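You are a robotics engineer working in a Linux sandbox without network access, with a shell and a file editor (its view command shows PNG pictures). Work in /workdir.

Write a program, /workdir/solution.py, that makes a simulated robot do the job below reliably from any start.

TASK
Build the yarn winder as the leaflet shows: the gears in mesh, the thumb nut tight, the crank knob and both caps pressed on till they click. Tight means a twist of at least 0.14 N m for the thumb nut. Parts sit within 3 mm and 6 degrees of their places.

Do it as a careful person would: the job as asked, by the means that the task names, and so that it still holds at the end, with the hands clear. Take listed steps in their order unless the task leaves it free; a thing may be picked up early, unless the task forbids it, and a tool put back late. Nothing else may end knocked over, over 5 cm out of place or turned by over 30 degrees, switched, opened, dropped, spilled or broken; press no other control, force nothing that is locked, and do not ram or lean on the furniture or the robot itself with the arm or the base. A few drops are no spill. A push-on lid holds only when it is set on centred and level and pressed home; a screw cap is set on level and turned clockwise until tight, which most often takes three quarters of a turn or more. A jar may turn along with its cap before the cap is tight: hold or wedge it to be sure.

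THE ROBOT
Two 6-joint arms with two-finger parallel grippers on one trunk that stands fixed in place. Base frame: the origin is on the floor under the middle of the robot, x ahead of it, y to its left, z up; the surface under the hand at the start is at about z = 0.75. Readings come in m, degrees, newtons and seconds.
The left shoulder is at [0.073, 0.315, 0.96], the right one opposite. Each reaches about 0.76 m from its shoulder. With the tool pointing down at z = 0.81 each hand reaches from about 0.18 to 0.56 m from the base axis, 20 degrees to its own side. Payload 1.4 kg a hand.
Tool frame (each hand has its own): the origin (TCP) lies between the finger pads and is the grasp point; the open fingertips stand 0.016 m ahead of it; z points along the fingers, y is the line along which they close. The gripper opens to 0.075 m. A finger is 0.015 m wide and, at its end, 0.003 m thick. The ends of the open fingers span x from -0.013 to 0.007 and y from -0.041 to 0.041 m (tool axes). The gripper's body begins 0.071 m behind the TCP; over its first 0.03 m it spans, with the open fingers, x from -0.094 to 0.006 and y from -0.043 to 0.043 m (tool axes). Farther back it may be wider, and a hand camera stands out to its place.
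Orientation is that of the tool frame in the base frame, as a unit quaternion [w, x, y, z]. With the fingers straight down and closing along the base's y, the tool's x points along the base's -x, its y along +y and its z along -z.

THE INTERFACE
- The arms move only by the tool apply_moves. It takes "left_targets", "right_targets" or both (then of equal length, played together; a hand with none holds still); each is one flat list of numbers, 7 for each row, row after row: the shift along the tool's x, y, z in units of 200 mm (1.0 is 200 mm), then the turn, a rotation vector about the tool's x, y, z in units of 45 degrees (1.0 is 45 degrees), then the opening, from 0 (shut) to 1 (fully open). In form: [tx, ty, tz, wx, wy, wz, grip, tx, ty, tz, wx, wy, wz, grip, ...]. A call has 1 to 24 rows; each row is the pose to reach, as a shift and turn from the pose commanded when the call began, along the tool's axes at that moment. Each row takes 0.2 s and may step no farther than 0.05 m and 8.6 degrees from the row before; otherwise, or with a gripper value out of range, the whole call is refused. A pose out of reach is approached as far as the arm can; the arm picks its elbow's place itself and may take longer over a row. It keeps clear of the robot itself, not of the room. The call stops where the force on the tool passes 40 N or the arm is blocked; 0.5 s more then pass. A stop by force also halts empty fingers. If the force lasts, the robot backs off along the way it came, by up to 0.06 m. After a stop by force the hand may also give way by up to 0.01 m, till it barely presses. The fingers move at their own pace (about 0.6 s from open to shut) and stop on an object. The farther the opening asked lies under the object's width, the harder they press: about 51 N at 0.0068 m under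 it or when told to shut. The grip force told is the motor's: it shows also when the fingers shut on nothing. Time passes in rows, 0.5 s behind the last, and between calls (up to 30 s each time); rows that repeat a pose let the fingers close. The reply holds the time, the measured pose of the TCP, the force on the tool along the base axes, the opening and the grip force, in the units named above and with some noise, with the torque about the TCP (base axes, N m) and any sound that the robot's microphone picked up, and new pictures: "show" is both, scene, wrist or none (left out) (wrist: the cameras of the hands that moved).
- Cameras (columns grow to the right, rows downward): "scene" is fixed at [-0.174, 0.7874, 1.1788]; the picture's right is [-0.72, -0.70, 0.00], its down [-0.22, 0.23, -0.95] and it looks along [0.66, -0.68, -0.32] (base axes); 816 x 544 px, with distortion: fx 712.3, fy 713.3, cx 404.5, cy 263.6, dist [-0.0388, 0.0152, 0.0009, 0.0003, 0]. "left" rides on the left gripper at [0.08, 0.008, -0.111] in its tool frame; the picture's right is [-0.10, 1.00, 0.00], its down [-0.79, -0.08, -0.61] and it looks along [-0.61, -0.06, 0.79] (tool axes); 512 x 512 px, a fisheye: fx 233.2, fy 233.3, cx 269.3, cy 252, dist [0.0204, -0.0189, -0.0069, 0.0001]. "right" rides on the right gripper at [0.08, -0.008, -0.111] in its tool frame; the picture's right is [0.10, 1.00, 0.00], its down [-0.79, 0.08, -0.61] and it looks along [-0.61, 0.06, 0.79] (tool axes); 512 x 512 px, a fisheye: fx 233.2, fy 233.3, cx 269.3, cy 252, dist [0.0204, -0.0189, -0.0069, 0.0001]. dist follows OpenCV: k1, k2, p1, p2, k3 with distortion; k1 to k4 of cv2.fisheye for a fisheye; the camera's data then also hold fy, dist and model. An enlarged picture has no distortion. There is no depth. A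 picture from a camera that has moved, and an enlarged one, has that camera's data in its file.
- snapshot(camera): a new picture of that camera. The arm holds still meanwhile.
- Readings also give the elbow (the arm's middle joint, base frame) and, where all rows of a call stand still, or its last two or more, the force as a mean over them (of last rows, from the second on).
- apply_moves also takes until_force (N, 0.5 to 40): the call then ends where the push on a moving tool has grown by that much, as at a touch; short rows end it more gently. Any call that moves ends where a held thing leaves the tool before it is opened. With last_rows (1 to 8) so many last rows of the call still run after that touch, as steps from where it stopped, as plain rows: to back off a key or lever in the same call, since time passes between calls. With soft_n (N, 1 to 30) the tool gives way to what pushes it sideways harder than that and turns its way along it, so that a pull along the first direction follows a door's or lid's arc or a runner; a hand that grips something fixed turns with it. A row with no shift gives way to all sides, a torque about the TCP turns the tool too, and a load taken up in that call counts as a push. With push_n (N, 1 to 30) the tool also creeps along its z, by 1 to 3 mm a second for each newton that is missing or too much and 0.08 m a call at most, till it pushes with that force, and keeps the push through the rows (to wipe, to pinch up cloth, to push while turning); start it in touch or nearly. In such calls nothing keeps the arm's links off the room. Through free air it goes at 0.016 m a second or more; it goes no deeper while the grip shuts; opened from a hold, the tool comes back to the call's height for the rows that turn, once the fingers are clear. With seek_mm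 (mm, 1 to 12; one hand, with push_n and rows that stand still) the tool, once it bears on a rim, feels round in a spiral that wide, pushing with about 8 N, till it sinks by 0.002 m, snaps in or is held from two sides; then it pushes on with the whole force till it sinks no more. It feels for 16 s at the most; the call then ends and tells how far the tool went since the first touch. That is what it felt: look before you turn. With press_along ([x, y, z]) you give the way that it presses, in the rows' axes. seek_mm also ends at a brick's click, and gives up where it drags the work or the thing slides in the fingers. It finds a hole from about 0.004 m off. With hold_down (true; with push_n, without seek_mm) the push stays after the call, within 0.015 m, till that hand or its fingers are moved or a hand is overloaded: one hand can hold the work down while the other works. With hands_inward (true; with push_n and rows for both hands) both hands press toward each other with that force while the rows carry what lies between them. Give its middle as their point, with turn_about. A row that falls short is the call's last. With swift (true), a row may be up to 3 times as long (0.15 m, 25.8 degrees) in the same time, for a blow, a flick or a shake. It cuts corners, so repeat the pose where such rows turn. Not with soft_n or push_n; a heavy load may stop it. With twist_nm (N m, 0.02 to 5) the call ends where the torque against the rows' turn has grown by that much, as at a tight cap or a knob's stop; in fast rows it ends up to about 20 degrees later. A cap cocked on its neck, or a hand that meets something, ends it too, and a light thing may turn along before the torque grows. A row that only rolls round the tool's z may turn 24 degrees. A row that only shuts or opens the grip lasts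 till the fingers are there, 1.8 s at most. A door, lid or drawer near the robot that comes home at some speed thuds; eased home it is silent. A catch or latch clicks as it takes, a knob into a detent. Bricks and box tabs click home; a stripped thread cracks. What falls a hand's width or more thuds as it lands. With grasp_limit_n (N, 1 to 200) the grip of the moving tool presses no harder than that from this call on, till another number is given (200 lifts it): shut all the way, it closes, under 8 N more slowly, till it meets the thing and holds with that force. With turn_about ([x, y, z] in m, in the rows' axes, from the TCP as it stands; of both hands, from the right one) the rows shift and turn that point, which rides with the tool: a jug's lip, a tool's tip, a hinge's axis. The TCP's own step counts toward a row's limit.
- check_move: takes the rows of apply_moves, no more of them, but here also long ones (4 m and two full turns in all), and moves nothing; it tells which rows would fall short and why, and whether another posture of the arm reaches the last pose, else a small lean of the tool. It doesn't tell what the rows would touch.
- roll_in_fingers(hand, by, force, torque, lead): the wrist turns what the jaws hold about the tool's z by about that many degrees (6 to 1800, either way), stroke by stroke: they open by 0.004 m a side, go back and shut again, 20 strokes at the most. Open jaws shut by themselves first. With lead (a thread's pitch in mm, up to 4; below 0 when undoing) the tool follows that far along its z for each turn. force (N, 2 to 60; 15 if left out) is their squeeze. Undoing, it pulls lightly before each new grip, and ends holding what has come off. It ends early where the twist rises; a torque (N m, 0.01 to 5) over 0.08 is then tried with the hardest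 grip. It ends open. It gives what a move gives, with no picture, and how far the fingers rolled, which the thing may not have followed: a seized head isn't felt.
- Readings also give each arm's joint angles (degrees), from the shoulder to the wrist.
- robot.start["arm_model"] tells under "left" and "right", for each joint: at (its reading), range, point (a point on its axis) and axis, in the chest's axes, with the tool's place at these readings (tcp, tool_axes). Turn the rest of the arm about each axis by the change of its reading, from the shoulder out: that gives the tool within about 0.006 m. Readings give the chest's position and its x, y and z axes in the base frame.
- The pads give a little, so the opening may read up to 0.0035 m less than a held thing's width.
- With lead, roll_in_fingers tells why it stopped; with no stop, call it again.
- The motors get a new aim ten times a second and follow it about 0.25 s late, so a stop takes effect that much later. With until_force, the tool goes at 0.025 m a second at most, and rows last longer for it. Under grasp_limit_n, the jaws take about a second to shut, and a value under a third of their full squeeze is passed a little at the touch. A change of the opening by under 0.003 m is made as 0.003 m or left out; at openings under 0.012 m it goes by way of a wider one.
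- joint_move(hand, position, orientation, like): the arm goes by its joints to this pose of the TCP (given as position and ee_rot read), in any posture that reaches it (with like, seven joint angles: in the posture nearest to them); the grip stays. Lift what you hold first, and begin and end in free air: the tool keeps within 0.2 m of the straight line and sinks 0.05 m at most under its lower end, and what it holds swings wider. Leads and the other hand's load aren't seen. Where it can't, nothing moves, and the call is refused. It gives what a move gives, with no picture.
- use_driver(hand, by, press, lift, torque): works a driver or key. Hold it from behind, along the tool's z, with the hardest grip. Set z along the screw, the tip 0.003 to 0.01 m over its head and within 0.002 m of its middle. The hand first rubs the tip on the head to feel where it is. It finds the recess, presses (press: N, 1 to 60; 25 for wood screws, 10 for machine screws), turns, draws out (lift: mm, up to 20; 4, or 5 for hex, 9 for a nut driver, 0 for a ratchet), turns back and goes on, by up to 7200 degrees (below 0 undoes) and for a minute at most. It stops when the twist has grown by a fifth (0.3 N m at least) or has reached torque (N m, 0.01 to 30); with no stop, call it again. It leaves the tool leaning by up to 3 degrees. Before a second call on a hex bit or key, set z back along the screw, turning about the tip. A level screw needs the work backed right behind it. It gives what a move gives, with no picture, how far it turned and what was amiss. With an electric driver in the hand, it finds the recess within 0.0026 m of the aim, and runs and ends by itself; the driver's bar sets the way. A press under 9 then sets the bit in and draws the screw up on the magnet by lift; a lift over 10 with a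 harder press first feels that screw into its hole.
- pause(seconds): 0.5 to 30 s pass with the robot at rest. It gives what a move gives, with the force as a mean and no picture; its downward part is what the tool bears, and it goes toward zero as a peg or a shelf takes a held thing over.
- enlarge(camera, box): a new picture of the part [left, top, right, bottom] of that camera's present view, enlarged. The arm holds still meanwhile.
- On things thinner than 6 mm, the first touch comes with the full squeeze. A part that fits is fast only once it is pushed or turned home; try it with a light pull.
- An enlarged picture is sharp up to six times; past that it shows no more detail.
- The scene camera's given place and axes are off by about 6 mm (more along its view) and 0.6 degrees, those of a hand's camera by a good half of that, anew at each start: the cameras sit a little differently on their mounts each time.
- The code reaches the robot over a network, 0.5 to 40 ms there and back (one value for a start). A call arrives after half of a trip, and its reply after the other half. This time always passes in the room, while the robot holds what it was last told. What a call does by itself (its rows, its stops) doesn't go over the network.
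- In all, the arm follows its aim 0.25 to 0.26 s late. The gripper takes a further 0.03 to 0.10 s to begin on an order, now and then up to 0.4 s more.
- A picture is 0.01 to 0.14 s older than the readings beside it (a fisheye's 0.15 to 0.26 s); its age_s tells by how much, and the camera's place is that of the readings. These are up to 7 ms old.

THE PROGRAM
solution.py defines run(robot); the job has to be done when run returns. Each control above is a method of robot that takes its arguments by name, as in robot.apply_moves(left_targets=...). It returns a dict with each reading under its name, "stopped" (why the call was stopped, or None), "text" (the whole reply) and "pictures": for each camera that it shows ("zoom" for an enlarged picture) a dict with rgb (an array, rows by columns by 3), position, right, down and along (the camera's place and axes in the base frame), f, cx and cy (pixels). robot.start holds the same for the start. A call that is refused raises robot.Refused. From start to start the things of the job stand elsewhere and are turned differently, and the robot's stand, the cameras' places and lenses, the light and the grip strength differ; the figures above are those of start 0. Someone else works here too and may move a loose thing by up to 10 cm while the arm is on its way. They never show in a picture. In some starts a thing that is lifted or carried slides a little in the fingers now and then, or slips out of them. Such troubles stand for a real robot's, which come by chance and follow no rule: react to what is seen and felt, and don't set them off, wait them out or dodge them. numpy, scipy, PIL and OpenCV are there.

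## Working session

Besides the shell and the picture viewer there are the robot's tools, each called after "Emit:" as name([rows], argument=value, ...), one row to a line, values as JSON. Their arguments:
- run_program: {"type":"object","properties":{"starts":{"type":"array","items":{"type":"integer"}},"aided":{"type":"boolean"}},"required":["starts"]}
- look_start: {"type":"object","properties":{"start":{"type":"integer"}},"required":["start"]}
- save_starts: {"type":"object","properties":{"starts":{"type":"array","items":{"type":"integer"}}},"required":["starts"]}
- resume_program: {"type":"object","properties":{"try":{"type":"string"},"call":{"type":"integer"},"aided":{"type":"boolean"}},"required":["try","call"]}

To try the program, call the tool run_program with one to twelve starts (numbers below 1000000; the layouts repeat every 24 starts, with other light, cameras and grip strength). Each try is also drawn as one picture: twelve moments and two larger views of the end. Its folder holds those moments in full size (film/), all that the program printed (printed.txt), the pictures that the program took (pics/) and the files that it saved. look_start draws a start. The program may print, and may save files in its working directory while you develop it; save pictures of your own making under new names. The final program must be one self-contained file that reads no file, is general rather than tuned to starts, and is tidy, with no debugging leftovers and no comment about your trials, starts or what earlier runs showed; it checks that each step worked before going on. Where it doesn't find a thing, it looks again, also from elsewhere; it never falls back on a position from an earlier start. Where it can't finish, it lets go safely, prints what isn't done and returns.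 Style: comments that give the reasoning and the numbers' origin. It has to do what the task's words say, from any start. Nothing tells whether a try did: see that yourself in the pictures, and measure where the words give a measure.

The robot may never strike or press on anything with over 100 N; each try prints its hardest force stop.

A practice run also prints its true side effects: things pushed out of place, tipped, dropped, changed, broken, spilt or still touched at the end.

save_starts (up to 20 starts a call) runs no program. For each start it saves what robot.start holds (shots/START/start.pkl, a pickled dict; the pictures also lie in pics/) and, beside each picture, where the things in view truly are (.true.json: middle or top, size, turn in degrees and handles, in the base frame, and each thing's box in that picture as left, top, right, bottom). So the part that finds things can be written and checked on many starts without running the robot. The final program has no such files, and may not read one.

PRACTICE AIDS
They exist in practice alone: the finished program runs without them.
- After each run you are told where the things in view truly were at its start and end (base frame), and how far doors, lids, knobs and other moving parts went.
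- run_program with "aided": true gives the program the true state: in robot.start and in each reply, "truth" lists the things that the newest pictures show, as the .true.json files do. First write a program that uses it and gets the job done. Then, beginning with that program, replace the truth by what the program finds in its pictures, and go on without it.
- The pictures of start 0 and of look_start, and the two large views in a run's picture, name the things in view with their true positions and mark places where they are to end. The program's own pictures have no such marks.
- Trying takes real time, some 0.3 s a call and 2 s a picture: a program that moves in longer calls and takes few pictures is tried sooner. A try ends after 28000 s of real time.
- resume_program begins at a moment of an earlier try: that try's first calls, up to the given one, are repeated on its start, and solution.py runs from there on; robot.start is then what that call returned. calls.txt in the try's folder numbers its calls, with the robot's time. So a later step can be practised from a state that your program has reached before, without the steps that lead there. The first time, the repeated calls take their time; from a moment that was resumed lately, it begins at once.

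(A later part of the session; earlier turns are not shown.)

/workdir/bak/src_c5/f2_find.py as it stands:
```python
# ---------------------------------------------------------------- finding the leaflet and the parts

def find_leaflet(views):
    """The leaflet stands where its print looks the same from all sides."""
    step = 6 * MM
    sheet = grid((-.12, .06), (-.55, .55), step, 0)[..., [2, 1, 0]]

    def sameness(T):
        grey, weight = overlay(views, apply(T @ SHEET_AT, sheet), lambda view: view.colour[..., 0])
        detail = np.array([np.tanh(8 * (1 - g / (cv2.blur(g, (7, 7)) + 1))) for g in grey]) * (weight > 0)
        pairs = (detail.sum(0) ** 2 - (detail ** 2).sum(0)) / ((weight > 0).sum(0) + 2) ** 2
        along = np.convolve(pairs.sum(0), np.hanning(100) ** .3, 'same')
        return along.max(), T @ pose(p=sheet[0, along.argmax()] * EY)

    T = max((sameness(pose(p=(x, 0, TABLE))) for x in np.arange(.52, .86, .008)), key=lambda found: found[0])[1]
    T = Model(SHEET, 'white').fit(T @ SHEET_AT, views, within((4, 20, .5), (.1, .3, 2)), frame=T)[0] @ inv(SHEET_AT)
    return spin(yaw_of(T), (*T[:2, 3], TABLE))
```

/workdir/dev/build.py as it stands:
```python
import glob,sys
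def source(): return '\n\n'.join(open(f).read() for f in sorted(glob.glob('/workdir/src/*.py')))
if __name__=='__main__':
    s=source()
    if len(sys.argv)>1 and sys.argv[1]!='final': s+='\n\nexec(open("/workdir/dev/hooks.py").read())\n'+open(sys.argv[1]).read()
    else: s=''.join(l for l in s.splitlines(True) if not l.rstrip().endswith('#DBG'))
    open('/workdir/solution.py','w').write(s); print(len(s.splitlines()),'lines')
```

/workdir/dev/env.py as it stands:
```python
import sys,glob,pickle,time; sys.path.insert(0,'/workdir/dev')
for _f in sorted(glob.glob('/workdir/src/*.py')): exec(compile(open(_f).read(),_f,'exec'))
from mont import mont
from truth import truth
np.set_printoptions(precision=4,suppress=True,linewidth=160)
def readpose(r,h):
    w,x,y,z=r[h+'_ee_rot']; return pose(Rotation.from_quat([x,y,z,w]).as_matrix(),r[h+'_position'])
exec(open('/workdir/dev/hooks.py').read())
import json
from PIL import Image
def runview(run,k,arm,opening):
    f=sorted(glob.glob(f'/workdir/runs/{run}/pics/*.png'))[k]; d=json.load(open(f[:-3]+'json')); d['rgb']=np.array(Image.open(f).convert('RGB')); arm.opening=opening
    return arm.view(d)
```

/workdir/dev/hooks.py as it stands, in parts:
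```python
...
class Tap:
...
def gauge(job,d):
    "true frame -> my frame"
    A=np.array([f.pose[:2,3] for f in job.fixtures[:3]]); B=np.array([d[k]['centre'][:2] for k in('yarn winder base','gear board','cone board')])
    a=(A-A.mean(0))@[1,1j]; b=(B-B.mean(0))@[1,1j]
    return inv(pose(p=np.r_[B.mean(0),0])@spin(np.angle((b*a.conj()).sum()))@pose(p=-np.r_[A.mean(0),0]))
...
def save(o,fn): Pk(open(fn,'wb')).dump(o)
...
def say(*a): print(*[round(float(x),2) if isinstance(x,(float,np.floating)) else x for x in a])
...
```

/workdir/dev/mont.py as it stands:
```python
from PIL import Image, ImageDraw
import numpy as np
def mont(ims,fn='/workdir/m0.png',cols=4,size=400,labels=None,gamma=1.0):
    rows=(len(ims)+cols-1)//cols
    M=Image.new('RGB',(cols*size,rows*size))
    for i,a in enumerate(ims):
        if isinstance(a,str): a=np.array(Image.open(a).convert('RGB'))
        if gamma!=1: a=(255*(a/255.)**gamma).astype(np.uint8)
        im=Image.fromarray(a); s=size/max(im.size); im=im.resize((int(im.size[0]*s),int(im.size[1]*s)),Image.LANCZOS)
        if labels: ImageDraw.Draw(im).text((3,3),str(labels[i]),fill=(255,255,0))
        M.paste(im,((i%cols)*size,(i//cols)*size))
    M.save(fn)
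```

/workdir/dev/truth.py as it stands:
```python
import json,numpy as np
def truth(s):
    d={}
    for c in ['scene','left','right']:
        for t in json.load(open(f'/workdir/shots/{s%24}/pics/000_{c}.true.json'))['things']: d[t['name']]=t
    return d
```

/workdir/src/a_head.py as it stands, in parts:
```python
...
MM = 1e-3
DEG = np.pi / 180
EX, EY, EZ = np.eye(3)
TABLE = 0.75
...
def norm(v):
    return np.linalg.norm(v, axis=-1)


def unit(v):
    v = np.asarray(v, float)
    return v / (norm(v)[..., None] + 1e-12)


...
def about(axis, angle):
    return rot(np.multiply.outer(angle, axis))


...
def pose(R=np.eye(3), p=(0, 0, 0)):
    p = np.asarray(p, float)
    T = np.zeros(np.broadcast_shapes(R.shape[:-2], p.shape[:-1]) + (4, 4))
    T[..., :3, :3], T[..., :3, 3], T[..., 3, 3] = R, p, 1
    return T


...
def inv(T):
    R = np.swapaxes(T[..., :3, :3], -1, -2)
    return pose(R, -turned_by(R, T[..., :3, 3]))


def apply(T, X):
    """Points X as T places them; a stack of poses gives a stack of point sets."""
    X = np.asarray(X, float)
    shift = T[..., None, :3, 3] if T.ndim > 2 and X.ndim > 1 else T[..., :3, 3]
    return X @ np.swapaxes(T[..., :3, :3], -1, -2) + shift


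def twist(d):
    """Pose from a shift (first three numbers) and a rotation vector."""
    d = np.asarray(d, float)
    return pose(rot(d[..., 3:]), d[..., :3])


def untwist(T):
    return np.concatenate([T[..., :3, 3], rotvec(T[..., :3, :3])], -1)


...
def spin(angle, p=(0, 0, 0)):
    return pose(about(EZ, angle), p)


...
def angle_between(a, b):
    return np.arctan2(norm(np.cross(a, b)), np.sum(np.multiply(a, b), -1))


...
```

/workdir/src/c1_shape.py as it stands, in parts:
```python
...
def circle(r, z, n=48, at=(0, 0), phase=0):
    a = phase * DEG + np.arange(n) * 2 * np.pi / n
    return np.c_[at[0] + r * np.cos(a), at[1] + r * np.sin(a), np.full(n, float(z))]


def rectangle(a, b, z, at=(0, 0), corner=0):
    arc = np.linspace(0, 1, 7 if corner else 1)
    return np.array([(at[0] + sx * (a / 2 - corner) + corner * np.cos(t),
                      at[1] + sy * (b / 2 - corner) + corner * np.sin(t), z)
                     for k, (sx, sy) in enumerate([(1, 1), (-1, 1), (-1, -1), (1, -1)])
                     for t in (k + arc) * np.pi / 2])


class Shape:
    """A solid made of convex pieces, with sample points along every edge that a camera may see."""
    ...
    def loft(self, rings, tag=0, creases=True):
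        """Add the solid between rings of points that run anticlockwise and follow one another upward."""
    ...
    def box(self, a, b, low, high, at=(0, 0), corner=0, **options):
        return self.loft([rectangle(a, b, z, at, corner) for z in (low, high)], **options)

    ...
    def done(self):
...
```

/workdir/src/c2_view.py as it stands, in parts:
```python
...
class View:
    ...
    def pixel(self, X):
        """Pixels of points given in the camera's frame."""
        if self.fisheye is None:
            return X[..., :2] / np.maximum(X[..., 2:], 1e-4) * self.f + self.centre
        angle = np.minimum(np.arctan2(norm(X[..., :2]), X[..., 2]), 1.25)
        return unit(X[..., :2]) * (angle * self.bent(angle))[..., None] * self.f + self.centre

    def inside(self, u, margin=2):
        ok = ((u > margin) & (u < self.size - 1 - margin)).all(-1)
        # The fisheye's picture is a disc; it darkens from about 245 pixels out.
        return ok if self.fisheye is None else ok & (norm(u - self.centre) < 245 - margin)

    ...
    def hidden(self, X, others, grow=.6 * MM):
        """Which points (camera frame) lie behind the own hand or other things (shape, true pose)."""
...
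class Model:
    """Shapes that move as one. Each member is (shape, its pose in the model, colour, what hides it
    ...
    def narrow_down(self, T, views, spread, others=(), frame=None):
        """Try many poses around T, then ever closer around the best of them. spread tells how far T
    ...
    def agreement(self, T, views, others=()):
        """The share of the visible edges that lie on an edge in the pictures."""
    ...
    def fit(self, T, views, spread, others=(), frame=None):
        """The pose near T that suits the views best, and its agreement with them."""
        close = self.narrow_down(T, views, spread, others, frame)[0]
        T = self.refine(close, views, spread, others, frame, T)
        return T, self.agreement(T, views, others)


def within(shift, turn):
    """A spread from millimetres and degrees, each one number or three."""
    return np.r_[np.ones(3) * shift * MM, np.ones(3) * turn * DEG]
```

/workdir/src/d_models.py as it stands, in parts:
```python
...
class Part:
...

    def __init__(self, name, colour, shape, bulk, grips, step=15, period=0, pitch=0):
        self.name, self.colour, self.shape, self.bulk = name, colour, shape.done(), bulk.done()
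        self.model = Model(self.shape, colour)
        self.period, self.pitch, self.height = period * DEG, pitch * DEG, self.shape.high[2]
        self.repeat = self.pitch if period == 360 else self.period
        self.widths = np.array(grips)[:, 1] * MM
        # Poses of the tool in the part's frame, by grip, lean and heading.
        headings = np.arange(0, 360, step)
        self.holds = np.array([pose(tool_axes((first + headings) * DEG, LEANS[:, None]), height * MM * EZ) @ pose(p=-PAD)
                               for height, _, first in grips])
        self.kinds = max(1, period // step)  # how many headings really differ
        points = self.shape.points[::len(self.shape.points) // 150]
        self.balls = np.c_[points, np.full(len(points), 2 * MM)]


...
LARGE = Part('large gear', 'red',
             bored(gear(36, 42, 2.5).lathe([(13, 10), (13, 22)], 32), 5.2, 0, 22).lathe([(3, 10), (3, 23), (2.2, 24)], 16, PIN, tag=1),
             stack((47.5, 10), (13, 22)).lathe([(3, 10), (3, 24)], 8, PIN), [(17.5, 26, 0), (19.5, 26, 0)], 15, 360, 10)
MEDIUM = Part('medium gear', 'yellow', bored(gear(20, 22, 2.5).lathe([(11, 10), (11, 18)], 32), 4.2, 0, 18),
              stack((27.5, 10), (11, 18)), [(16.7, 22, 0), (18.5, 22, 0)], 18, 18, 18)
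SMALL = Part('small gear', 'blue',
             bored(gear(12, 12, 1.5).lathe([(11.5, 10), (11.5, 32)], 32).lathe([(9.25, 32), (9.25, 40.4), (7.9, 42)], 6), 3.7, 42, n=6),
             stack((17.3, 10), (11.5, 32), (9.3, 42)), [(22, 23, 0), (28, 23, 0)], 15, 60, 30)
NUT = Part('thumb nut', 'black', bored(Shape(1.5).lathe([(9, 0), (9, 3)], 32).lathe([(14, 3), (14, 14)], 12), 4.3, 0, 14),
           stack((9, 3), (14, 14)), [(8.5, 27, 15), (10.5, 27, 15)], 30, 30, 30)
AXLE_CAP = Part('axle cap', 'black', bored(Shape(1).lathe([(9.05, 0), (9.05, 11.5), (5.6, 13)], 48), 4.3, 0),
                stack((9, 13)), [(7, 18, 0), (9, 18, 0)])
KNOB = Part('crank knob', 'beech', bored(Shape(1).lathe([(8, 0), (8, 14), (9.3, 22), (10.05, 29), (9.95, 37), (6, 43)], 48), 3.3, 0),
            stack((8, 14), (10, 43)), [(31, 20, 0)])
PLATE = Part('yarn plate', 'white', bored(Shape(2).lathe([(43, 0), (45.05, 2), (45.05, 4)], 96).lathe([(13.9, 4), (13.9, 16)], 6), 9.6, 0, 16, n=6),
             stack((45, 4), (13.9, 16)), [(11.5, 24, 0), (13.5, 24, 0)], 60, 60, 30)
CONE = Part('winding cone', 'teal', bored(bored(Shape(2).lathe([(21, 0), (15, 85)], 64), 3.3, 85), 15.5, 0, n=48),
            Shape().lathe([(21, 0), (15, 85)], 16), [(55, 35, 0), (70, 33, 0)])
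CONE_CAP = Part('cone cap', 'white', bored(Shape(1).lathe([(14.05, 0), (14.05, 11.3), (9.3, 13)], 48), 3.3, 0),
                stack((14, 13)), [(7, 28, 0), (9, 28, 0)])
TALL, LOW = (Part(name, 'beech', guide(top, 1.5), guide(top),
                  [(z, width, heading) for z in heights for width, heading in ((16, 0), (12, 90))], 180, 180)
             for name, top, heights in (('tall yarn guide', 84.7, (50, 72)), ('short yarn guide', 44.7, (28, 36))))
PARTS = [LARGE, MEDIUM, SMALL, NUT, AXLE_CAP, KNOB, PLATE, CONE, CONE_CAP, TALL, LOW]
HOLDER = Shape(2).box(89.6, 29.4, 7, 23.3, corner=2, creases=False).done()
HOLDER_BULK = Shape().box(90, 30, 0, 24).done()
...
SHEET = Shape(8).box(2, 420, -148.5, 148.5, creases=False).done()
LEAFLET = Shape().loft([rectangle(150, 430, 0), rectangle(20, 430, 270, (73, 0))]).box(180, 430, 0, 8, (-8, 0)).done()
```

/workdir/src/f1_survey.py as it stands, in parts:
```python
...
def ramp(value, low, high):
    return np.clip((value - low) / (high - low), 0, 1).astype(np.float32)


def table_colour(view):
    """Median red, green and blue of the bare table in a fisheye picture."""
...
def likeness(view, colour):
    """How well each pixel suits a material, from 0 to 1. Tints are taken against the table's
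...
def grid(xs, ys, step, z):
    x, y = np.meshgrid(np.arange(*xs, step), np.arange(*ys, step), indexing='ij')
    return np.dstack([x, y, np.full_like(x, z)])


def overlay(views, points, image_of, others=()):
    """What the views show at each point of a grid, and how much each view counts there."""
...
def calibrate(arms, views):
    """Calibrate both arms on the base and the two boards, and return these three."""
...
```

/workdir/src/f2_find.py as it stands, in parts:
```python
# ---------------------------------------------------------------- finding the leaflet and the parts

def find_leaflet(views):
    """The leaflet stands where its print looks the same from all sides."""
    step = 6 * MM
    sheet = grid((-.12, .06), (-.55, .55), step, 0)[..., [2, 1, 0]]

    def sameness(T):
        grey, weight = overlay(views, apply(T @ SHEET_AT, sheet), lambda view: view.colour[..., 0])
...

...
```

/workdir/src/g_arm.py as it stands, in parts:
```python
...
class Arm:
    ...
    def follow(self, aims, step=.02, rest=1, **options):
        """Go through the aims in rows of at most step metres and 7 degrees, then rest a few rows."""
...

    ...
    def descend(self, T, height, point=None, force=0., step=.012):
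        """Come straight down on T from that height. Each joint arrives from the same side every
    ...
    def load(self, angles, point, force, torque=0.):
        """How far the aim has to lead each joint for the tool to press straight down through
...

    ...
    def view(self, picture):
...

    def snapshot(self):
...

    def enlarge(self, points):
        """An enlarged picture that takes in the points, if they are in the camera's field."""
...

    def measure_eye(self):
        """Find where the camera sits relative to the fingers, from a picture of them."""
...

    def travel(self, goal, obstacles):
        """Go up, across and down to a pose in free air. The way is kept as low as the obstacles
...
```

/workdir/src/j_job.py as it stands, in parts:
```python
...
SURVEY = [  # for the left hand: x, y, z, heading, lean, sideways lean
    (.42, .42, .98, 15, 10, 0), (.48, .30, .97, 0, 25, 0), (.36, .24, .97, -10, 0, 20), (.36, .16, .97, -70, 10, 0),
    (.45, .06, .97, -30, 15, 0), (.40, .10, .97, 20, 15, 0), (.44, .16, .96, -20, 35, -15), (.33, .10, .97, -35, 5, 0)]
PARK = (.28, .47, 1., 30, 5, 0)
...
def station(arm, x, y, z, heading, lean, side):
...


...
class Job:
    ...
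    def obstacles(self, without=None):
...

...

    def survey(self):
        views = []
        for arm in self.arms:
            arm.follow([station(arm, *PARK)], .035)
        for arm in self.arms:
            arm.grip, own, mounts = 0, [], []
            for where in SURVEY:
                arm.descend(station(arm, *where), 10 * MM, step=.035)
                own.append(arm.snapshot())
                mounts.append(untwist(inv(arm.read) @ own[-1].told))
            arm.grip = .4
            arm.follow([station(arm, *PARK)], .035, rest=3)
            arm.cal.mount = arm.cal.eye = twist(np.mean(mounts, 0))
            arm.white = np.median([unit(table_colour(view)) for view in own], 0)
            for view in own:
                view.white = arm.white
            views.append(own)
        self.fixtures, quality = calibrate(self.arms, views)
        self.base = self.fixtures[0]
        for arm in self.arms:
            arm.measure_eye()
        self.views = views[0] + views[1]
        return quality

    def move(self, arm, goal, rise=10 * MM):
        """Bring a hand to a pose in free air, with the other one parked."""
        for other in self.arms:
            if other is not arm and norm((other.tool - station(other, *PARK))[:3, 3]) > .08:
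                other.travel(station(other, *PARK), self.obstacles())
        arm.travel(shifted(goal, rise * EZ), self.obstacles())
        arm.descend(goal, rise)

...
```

View /workdir/m0.png

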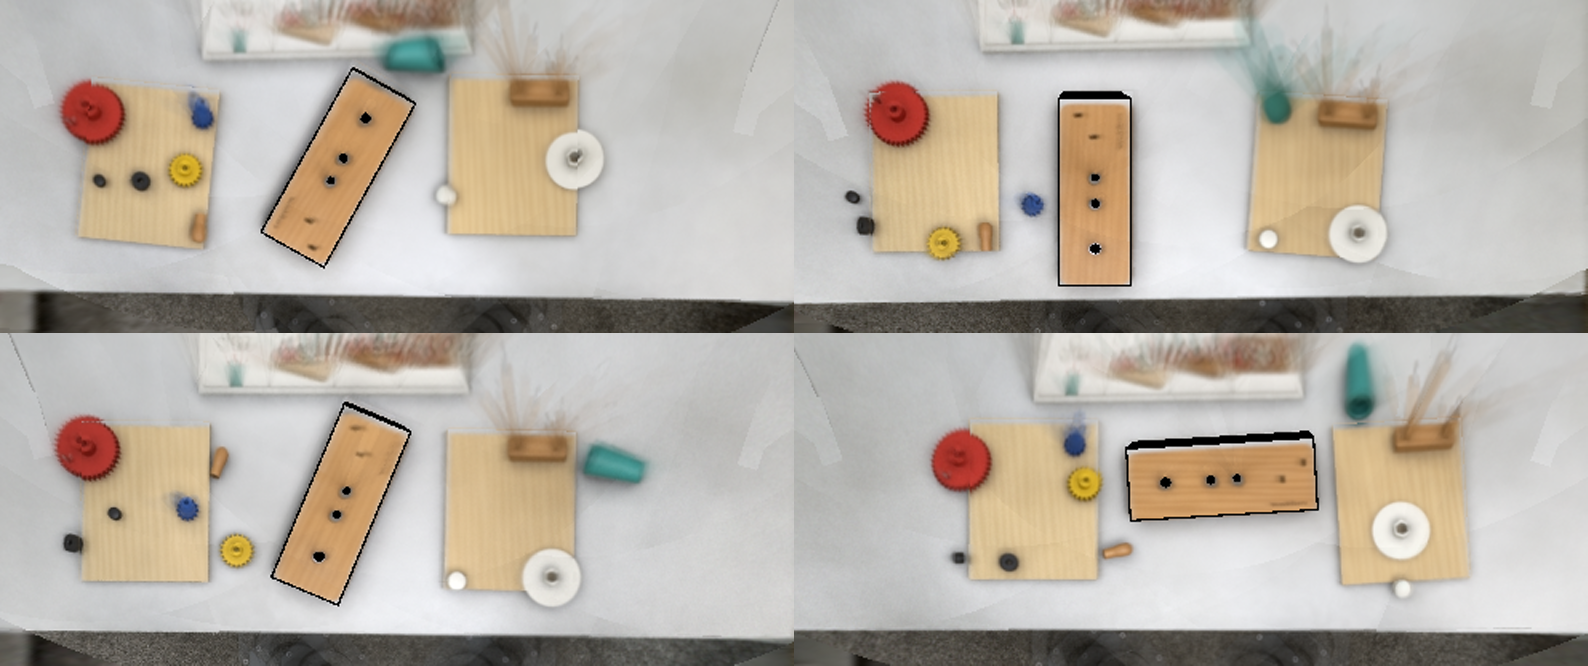

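```bash
cd /workdir && export OMP_NUM_THREADS=1 && python3 - <<'E'
import re
s=open('src/f2_find.py').read()
s+='''

def ground(points, fixtures):
    """Height of the bare surface under each point."""
    z = np.full(points.shape[:-1], TABLE - 1 * MM)  # the models' rounded edges put the table 1 mm lower
    for fixture in fixtures:
        over = (abs(apply(inv(fixture.pose), points)[..., :2]) < fixture.bulk.high[:2]).all(-1)
        z[over] = np.maximum(z[over], TABLE + fixture.bulk.high[2] - 1 * MM)
    return z


class Plan:
    """The table from straight above, put together from many views."""
    STEP = 2.5 * MM

    def __init__(self, views, fixtures, blinds):
        def balanced(view):
            rgb = view.rgb * np.float32(view.white.mean() / view.white)
            grey = rgb.mean(2)
            return rgb * np.float32(200 / np.percentile(grey[grey > 15], 75))

        self.points = grid((.15, .8), (-.7, .7), self.STEP, 0)
        self.points[..., 2] = ground(self.points, fixtures) + 7 * MM  # inside even the flattest part
        rgb, weight = overlay(views, self.points, balanced, blinds)
        weight = weight[..., None] ** 2
        self.rgb = (((rgb * weight).sum(0) + .4) / (weight.sum(0) + .002)).astype(np.float32)
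        self.known, self.white, self.fields = weight.sum(0)[..., 0] > .01, np.ones(3), {}

    def around(self, image, radius):
        """For each cell, the image at 16 points on a circle round it."""
        return np.array([np.roll(image, np.round(step).astype(int), (0, 1)) for step in circle(radius / self.STEP, 0, 16)[:, :2]])

    def spots(self, part, taken, count=3):
        """The likeliest places for a part: blobs of its colour and size, or circles of its radius."""
        like = likeness(self, part.colour) * self.known
        core = cv2.GaussianBlur(like, (0, 0), .35 * part.shape.radius / self.STEP)
        outside = np.sort(self.around(like, part.shape.radius + 6 * MM), 0)[-5]
        inner, outer = (self.around(self.rgb, part.shape.high[1] + side * self.STEP) for side in (-1, 1))
        score = core - outside + core * ramp(norm(inner - outer), 5, 30).mean(0)
        for shape, T in taken:
            X = apply(inv(T), self.points)
            score[(abs(X - shape.middle) < (shape.high - shape.low) / 2 + [0, 0, 10 * MM]).all(-1)] = -1
        for _ in range(count):
            spot = self.points[np.unravel_index(score.argmax(), score.shape)]
            if score.max() > .1:
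                yield spot
            score[norm(self.points - spot) < part.shape.radius + 5 * MM] = -1


def best_views(views, point, others, count):
    """The nearest views that see a point, from as many sides as there are."""
    def worth(view):
        X = apply(inv(view.pose), point + np.array([[0, 0, .01]]))
        clear = view.inside(view.pixel(X), 15)[0] and not view.hidden(X, others, 4 * MM)[0]
        apart = min([angle_between(view.pose[:3, 3] - point, other.pose[:3, 3] - point) for other in chosen] + [.5])
        return clear * (apart + .1) / norm(X[0]) ** 2

    chosen = []
    for _ in range(min(count, len(views))):
        chosen.append(max((view for view in views if view not in chosen), key=worth))
    return chosen


def resting(part, turn, spot):
    """The pose of a part that is turned so, with its middle over the spot and its lowest point on it."""
    offsets = (part.shape.hull - part.shape.middle) @ turn.T
    return pose(turn, spot - offsets[:, 2].min() * EZ) @ pose(p=-part.shape.middle)


def recognise(part, spots, views, fixtures, others, near=None):
    """Try every way for a part to rest at each spot. Returns the best pose and its agreement."""
    tries = []
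    for spot in spots:
        foot, chosen = np.r_[spot[:2], ground(spot[None], fixtures)], best_views(views, spot, others, 4)
        for turn, rare in part.attitudes:
            T = resting(part, turn, foot)
            spread = within(np.array([1, 1, .5]) * (near or 2 + 130 * part.shape.radius), (.2 / part.shape.radius,) * 2 + (10,))
            frame = pose(p=apply(T, part.shape.middle))
            found, rating = part.model.narrow_down(T, chosen, spread, others, frame)
            tries.append((rating - rare, rare, found, chosen))
    results = []
    for rating, rare, T, chosen in sorted(tries, key=lambda entry: -entry[0])[:4]:
        T, share = part.model.fit(T, chosen, within(1.5, .08 / part.shape.radius), others)
        say('    ', part.name, T[:3, 2], rating, share)  #DBG
        results.append((rating + share, T, share))
    return max(results, key=lambda entry: entry[0])[1:] if results else (None, 0)
'''
open('src/f2_find.py','w').write(s)
s=open('src/d_models.py').read()
s=s.replace('''    def __init__(self, name, colour, shape, bulk, grips, step=15, period=0, pitch=0):''','''    def __init__(self, name, colour, shape, bulk, grips, step=15, period=0, pitch=0, lying=None):''')
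s=s.replace('''        points = self.shape.points[::len''','''        # The ways it may rest, each with a handicap for being unusual.
        self.attitudes = [(np.eye(3), 0), (about(EY, np.pi), .06)]
        if lying:
            self.attitudes += [(turn @ about(EY, lying * DEG), .03) for turn in about(EZ, np.arange(0, 360, 30) * DEG)]
        points = self.shape.points[::len''')
s=s.replace("15, 60, 30)\nNUT","15, 60, 30, 98)\nNUT").replace("30, 30, 30)","30, 30, 30, 90)").replace("[(7, 18, 0), (9, 18, 0)])","[(7, 18, 0), (9, 18, 0)], lying=90)").replace("[(31, 20, 0)])","[(31, 20, 0)], lying=86)").replace("(70, 33, 0)])","(70, 33, 0)], lying=94)").replace("(9, 28, 0)])","(9, 28, 0)], lying=90)").replace("90))], 180, 180)","90))], 180, 180, lying=90)")
s=s.replace('''LEAFLET = Shape().loft([rectangle(150, 430, 0), rectangle(20, 430, 270, (73, 0))]).box(180, 430, 0, 8, (-8, 0)).done()''','''LEAFLET = Shape().loft([rectangle(190, 430, -2, (23, 0)), rectangle(52, 430, 270, (92, 0))]).done()''')
open('src/d_models.py','w').write(s)
E
cat > dev/t.py <<'E'
exec(open('/workdir/dev/env.py').read())
verbose=len(sys.argv)>1
if not verbose: say=lambda *a:None
for n in [int(a) for a in sys.argv[1:]] or list(range(12))+[17]:
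    job=load(f'dev/sv{n}.pkl'); t0=time.time(); d=truth(n); G=gauge(job,d); L=find_leaflet(job.views)
    B=job.fixtures[2].pose
    H=max((B@spin(a)@pose(p=(.04,.095,0)) for a in(0,np.pi)),key=lambda T:Model(HOLDER,'beech').agreement(T,job.views))
    taken=[(LEAFLET,L),(HOLDER_BULK,H)]; fx=[(f.bulk,f.pose) for f in job.fixtures[:1]]
    for p,x in((TALL,-.03),(LOW,.03)): taken.append((p.bulk,H@pose(p=(x,0,.011))))
    plan=Plan(job.views,job.fixtures,taken+fx); out=[]
    for p in (LARGE,MEDIUM,SMALL,CONE,PLATE,NUT,AXLE_CAP,CONE_CAP,KNOB):
        t=d.get(p.name); sp=list(plan.spots(p,taken))
        T,q=recognise(p,sp,job.views,job.fixtures,taken+fx)
        if T is None: out.append(p.name+' NONE'); continue
        taken.append((p.bulk,T))
        if t is None: out.append(p.name+' no truth'); continue
        c=apply(G,t['centre']); e=norm((apply(T,p.shape.middle)-c+[0,0,.001]))*1e3; tl=np.arccos(T[2,2])/DEG
        rank=np.argmin([norm((s-c)[:2]) for s in sp])
        bad=e>2.5 or abs(tl-t['tilt'])>8 or q<.55 or rank
        out.append(f"{p.name[:6]} {q:.2f}"+(f" [r{rank} s{norm((sp[rank]-c)[:2])*1e3:.0f} e{e:.1f} tilt {tl:.0f}/{t['tilt']}]" if bad else ''))
    print(n,round(time.time()-t0),'; '.join(out),flush=True)
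E
python3 dev/t.py
```

```text
0 25 large  0.42 [r0 s2 e2.2 tilt 7/0]; medium 0.57; small  0.48 [r0 s4 e3.1 tilt 6/0]; windin 0.68; yarn p 0.64 [r0 s2 e6.4 tilt 178/0]; thumb  0.27 [r0 s3 e2.5 tilt 32/0]; axle c 0.53 [r0 s2 e1074.5 tilt 6/0]; cone c 0.58 [r0 s1 e4.4 tilt 10/33]; crank  0.68
1 26 large  0.40 [r0 s2 e4.0 tilt 6/0]; medium 0.40 [r0 s1 e2.0 tilt 1/10]; small  0.54 [r0 s3 e2.3 tilt 4/0]; windin 0.81; yarn p 0.72 [r0 s2 e8.8 tilt 180/0]; thumb  0.71 [r0 s2 e2.7 tilt 22/0]; axle c 0.63 [r0 s2 e2.6 tilt 44/0]; cone c 0.88; crank  0.66 [r0 s4 e2.5 tilt 87/86]
2 27 large  0.57 [r0 s2 e13.5 tilt 176/0]; medium 0.51 [r0 s3 e5.8 tilt 170/0]; small  0.74; windin 0.58; yarn p 0.78 [r0 s1 e8.9 tilt 180/0]; thumb  0.72; axle c 0.63 [r0 s1 e2.6 tilt 17/0]; cone c 0.91; crank  0.86
3 25 large  0.58; medium 0.65; small  0.74; windin 0.80; yarn p 0.75 [r1 s2 e9.2 tilt 179/0]; thumb  0.79 [r0 s3 e1.2 tilt 10/0]; axle c 0.65 [r0 s1 e1.9 tilt 27/0]; cone c 0.70; crank  0.72
4 24 large  0.45 [r0 s2 e3.7 tilt 6/0]; medium 0.52 [r0 s2 e0.9 tilt 6/0]; small  0.41 [r0 s1 e2.2 tilt 6/0]; windin 0.84; yarn p 0.79 [r1 s2 e2.8 tilt 10/10]; thumb  0.45 [r0 s3 e1.3 tilt 32/0]; axle c 0.69 [r0 s1 e3.8 tilt 13/33]; cone c 0.91 [r2 s2 e1.3 tilt 4/0]; crank  0.86
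5 24 large  0.59 [r0 s7 e3.6 tilt 5/0]; medium 0.52 [r0 s2 e2.5 tilt 8/0]; small  0.81; windin 0.73; yarn p 0.81 [r0 s1 e9.6 tilt 179/0]; thumb  0.52 [r0 s3 e2.9 tilt 123/40]; axle c 0.84; cone c 0.92; crank  0.74
6 23 large  0.40 [r0 s3 e7.1 tilt 6/0]; medium 0.54 [r0 s2 e1.3 tilt 3/0]; small  0.55; windin 0.81; yarn p 0.79 [r0 s2 e9.1 tilt 179/0]; thumb  0.60 [r0 s5 e3.3 tilt 33/0]; axle c 0.56 [r0 s1 e2.1 tilt 111/0]; cone c 0.93; crank  0.77
7 25 large  0.44 [r0 s7 e3.2 tilt 7/0]; medium 0.46 [r0 s2 e1.3 tilt 6/0]; small  0.63 [r0 s3 e2.6 tilt 4/0]; windin 0.86; yarn p 0.61 [r0 s2 e9.6 tilt 177/10]; thumb  0.76; axle c 0.67 [r0 s2 e1.1 tilt 37/0]; cone c 0.89; crank  0.68
8 26 large  0.54 [r0 s3 e2.0 tilt 4/0]; medium 0.64; small  0.73; windin 0.84; yarn p 0.77 [r0 s2 e9.6 tilt 178/0]; thumb  0.48 [r0 s1 e1.8 tilt 32/0]; axle c 0.63 [r0 s2 e1078.4 tilt 64/0]; cone c 0.91; crank  0.75
9 28 large  0.49 [r0 s7 e2.2 tilt 5/0]; medium 0.69; small  0.70; windin 0.77 [r0 s16 e5.5 tilt 91/94]; yarn p 0.81 [r0 s1 e9.6 tilt 178/0]; thumb  0.86; axle c 0.70 [r0 s1 e3.2 tilt 29/0]; cone c 0.29 [r2 s249 e276.7 tilt 77/0]; crank  0.82
10 26 large  0.56; medium 0.52 [r0 s3 e3.8 tilt 13/10]; small  0.80; windin 0.81; yarn p 0.68 [r1 s2 e9.1 tilt 179/0]; thumb  0.75 [r0 s1 e2.2 tilt 19/0]; axle c 0.84; cone c 0.84 [r2 s2 e1.1 tilt 3/0]; crank  0.89
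11 26 large  0.59; medium 0.56; small  0.56; windin 0.73; yarn p 0.78 [r0 s7 e9.2 tilt 176/0]; thumb  0.90; axle c 0.82; cone c 0.87 [r0 s2 e1.6 tilt 8/0]; crank  0.77
17 26 large  0.51 [r0 s3 e4.5 tilt 10/8]; medium 0.65; small  0.51 [r0 s1 e2.5 tilt 6/0]; windin 0.86 [r0 s4 e3.3 tilt 95/94]; yarn p 0.73 [r0 s1 e9.4 tilt 179/0]; thumb  0.79; axle c 0.82; cone c 0.56 [r0 s5 e2.2 tilt 8/21]; crank  0.84 [r0 s4 e2.9 tilt 75/86]
```

```bash
cd /workdir && df -h . | tail -1 && du -sh runs && python3 - <<'E'
s=open('src/j_job.py').read()
a=s.index('    def survey(self):'); b=s.index('    def move(self')
s=s[:a]+'''    def tour(self):
        """Wide pictures of the table from every station of both arms."""
        self.stations = {}
        for arm in self.arms:
            arm.travel(station(arm, *PARK), self.obstacles())
        for arm in self.arms:
            arm.grip, own, mounts = 0, [], []
            for where in SURVEY:
                arm.descend(station(arm, *where), 10 * MM, step=.035)
                own.append(arm.snapshot())
                mounts.append(untwist(inv(arm.read) @ own[-1].told))
                self.stations[own[-1]] = arm, station(arm, *where)
            arm.grip = .4
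            arm.follow([station(arm, *PARK)], .035, rest=3)
            if not self.fixtures:
                arm.cal.mount = arm.cal.eye = twist(np.mean(mounts, 0))
                arm.white = np.median([unit(table_colour(view)) for view in own], 0)
            for view in own:
                view.white = arm.white
        return list(self.stations)

    def survey(self):
        views = self.tour()
        self.fixtures, quality = calibrate(self.arms, [views[:len(SURVEY)], views[len(SURVEY):]])
        self.base = self.fixtures[0]
        for arm in self.arms:
            arm.measure_eye()
        return quality

    def close_ups(self, spot, radius, blinds):
        """Enlarged pictures of a spot from three stations of the nearer arm."""
        arm = self.arms[int(spot[1] < 0)]
        own = [view for view, (owner, _) in self.stations.items() if owner is arm]
        arm.grip, views = 0, []
        for view in best_views(own, spot, blinds, 3):
            self.move(arm, self.stations[view][1])
            views.append(arm.enlarge(spot + radius * np.r_[np.eye(3), -np.eye(3)]))
        return views

'''+s[b:]
open('src/j_job.py','w').write(s)
E
cat > dev/p1.py <<'E'
def run(robot):
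    robot=Tap(robot); job=Job(robot); q=job.survey(); d=robot.truth; G=gauge(job,d); views=list(job.stations); Z={}
    L=find_leaflet(views); job.furniture.append((LEAFLET,L)); rng=np.random.default_rng(0)
    for p in PARTS:
        t=d.get(p.name)
        if t: Z[p.name]=job.close_ups(apply(G,t['centre'])+rng.normal(size=3)*.002,p.shape.radius+.012,job.obstacles())
    save((job,Z,d,L),'look.pkl'); print(round(q,2),len(Z),robot.n,round(robot.time),round(time.time()-robot.t0))
E
python3 dev/build.py dev/p1.py
```

```text
/dev/vda        252G  2.7G   79G   4% /
1022M	runs
1422 lines
```

Emit:
run_program(starts=[0], aided=true)

```text
start 0: the program ran to its end; ended at 216 s after 138 calls; force stops 0; side effects: none; picture: runs/024_start0/film.png
truly, at the start (base frame, m): yarn winder base middle [0.45, 0.098, 0.827], turned 152.0 degrees; large gear middle [0.529, 0.48, 0.77], turned 134.0 degrees; medium gear middle [0.443, 0.336, 0.767], turned -95.0 degrees; small gear middle [0.526, 0.311, 0.779], turned 89.0 degrees; yarn plate middle [0.467, -0.271, 0.766], turned -132.0 degrees; winding cone middle [0.616, -0.018, 0.768], turned -1.0 degrees; tall yarn guide middle [0.569, -0.185, 0.814], turned -90.0 degrees; short yarn guide middle [0.569, -0.245, 0.794], turned -90.0 degrees; thumb nut middle [0.424, 0.405, 0.765], turned 128.0 degrees; axle cap middle [0.425, 0.47, 0.764], turned -125.0 degrees; crank knob middle [0.352, 0.313, 0.768], turned -5.0 degrees; cone cap middle [0.408, -0.07, 0.763], turned -102.0 degrees; cone board middle [0.474, -0.175, 0.762], turned -90.0 degrees; gear board middle [0.453, 0.395, 0.754], turned -95.0 degrees
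truly, at the end (base frame, m): yarn winder base middle [0.45, 0.098, 0.827], turned 152.0 degrees; large gear middle [0.529, 0.48, 0.77], turned 134.0 degrees; medium gear middle [0.443, 0.336, 0.767], turned -95.0 degrees; small gear middle [0.526, 0.311, 0.779], turned 89.0 degrees; yarn plate middle [0.467, -0.271, 0.766], turned -132.0 degrees; winding cone middle [0.616, -0.018, 0.768], turned -1.0 degrees; tall yarn guide middle [0.569, -0.185, 0.814], turned -90.0 degrees; short yarn guide middle [0.569, -0.245, 0.794], turned -90.0 degrees; thumb nut middle [0.424, 0.405, 0.765], turned 128.0 degrees; axle cap middle [0.425, 0.47, 0.764], turned -125.0 degrees; crank knob middle [0.352, 0.313, 0.768], turned -5.0 degrees; cone cap middle [0.408, -0.07, 0.763], turned -102.0 degrees; cone board middle [0.474, -0.175, 0.762], turned -90.0 degrees; gear board middle [0.453, 0.395, 0.754], turned -95.0 degrees
0.89 11 138 216 160
```

```bash
cd /workdir && ls -la runs/024_start0/look.pkl && export OMP_NUM_THREADS=1 && cat > dev/t.py <<'E'
exec(open('/workdir/dev/env.py').read())
job,Z,d,L=load('runs/024_start0/look.pkl')
ims=[v.rgb[::-1,::-1] for k in('winding cone','thumb nut','axle cap','cone cap','tall yarn guide','crank knob') for v in Z[k]]
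print(ims[0].shape); mont(ims,cols=6,size=260,gamma=.75)
E
python3 dev/t.py
```

```text
-rw-r--r-- 1 agent agent 39210571 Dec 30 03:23 runs/024_start0/look.pkl
(512, 512, 3)
```

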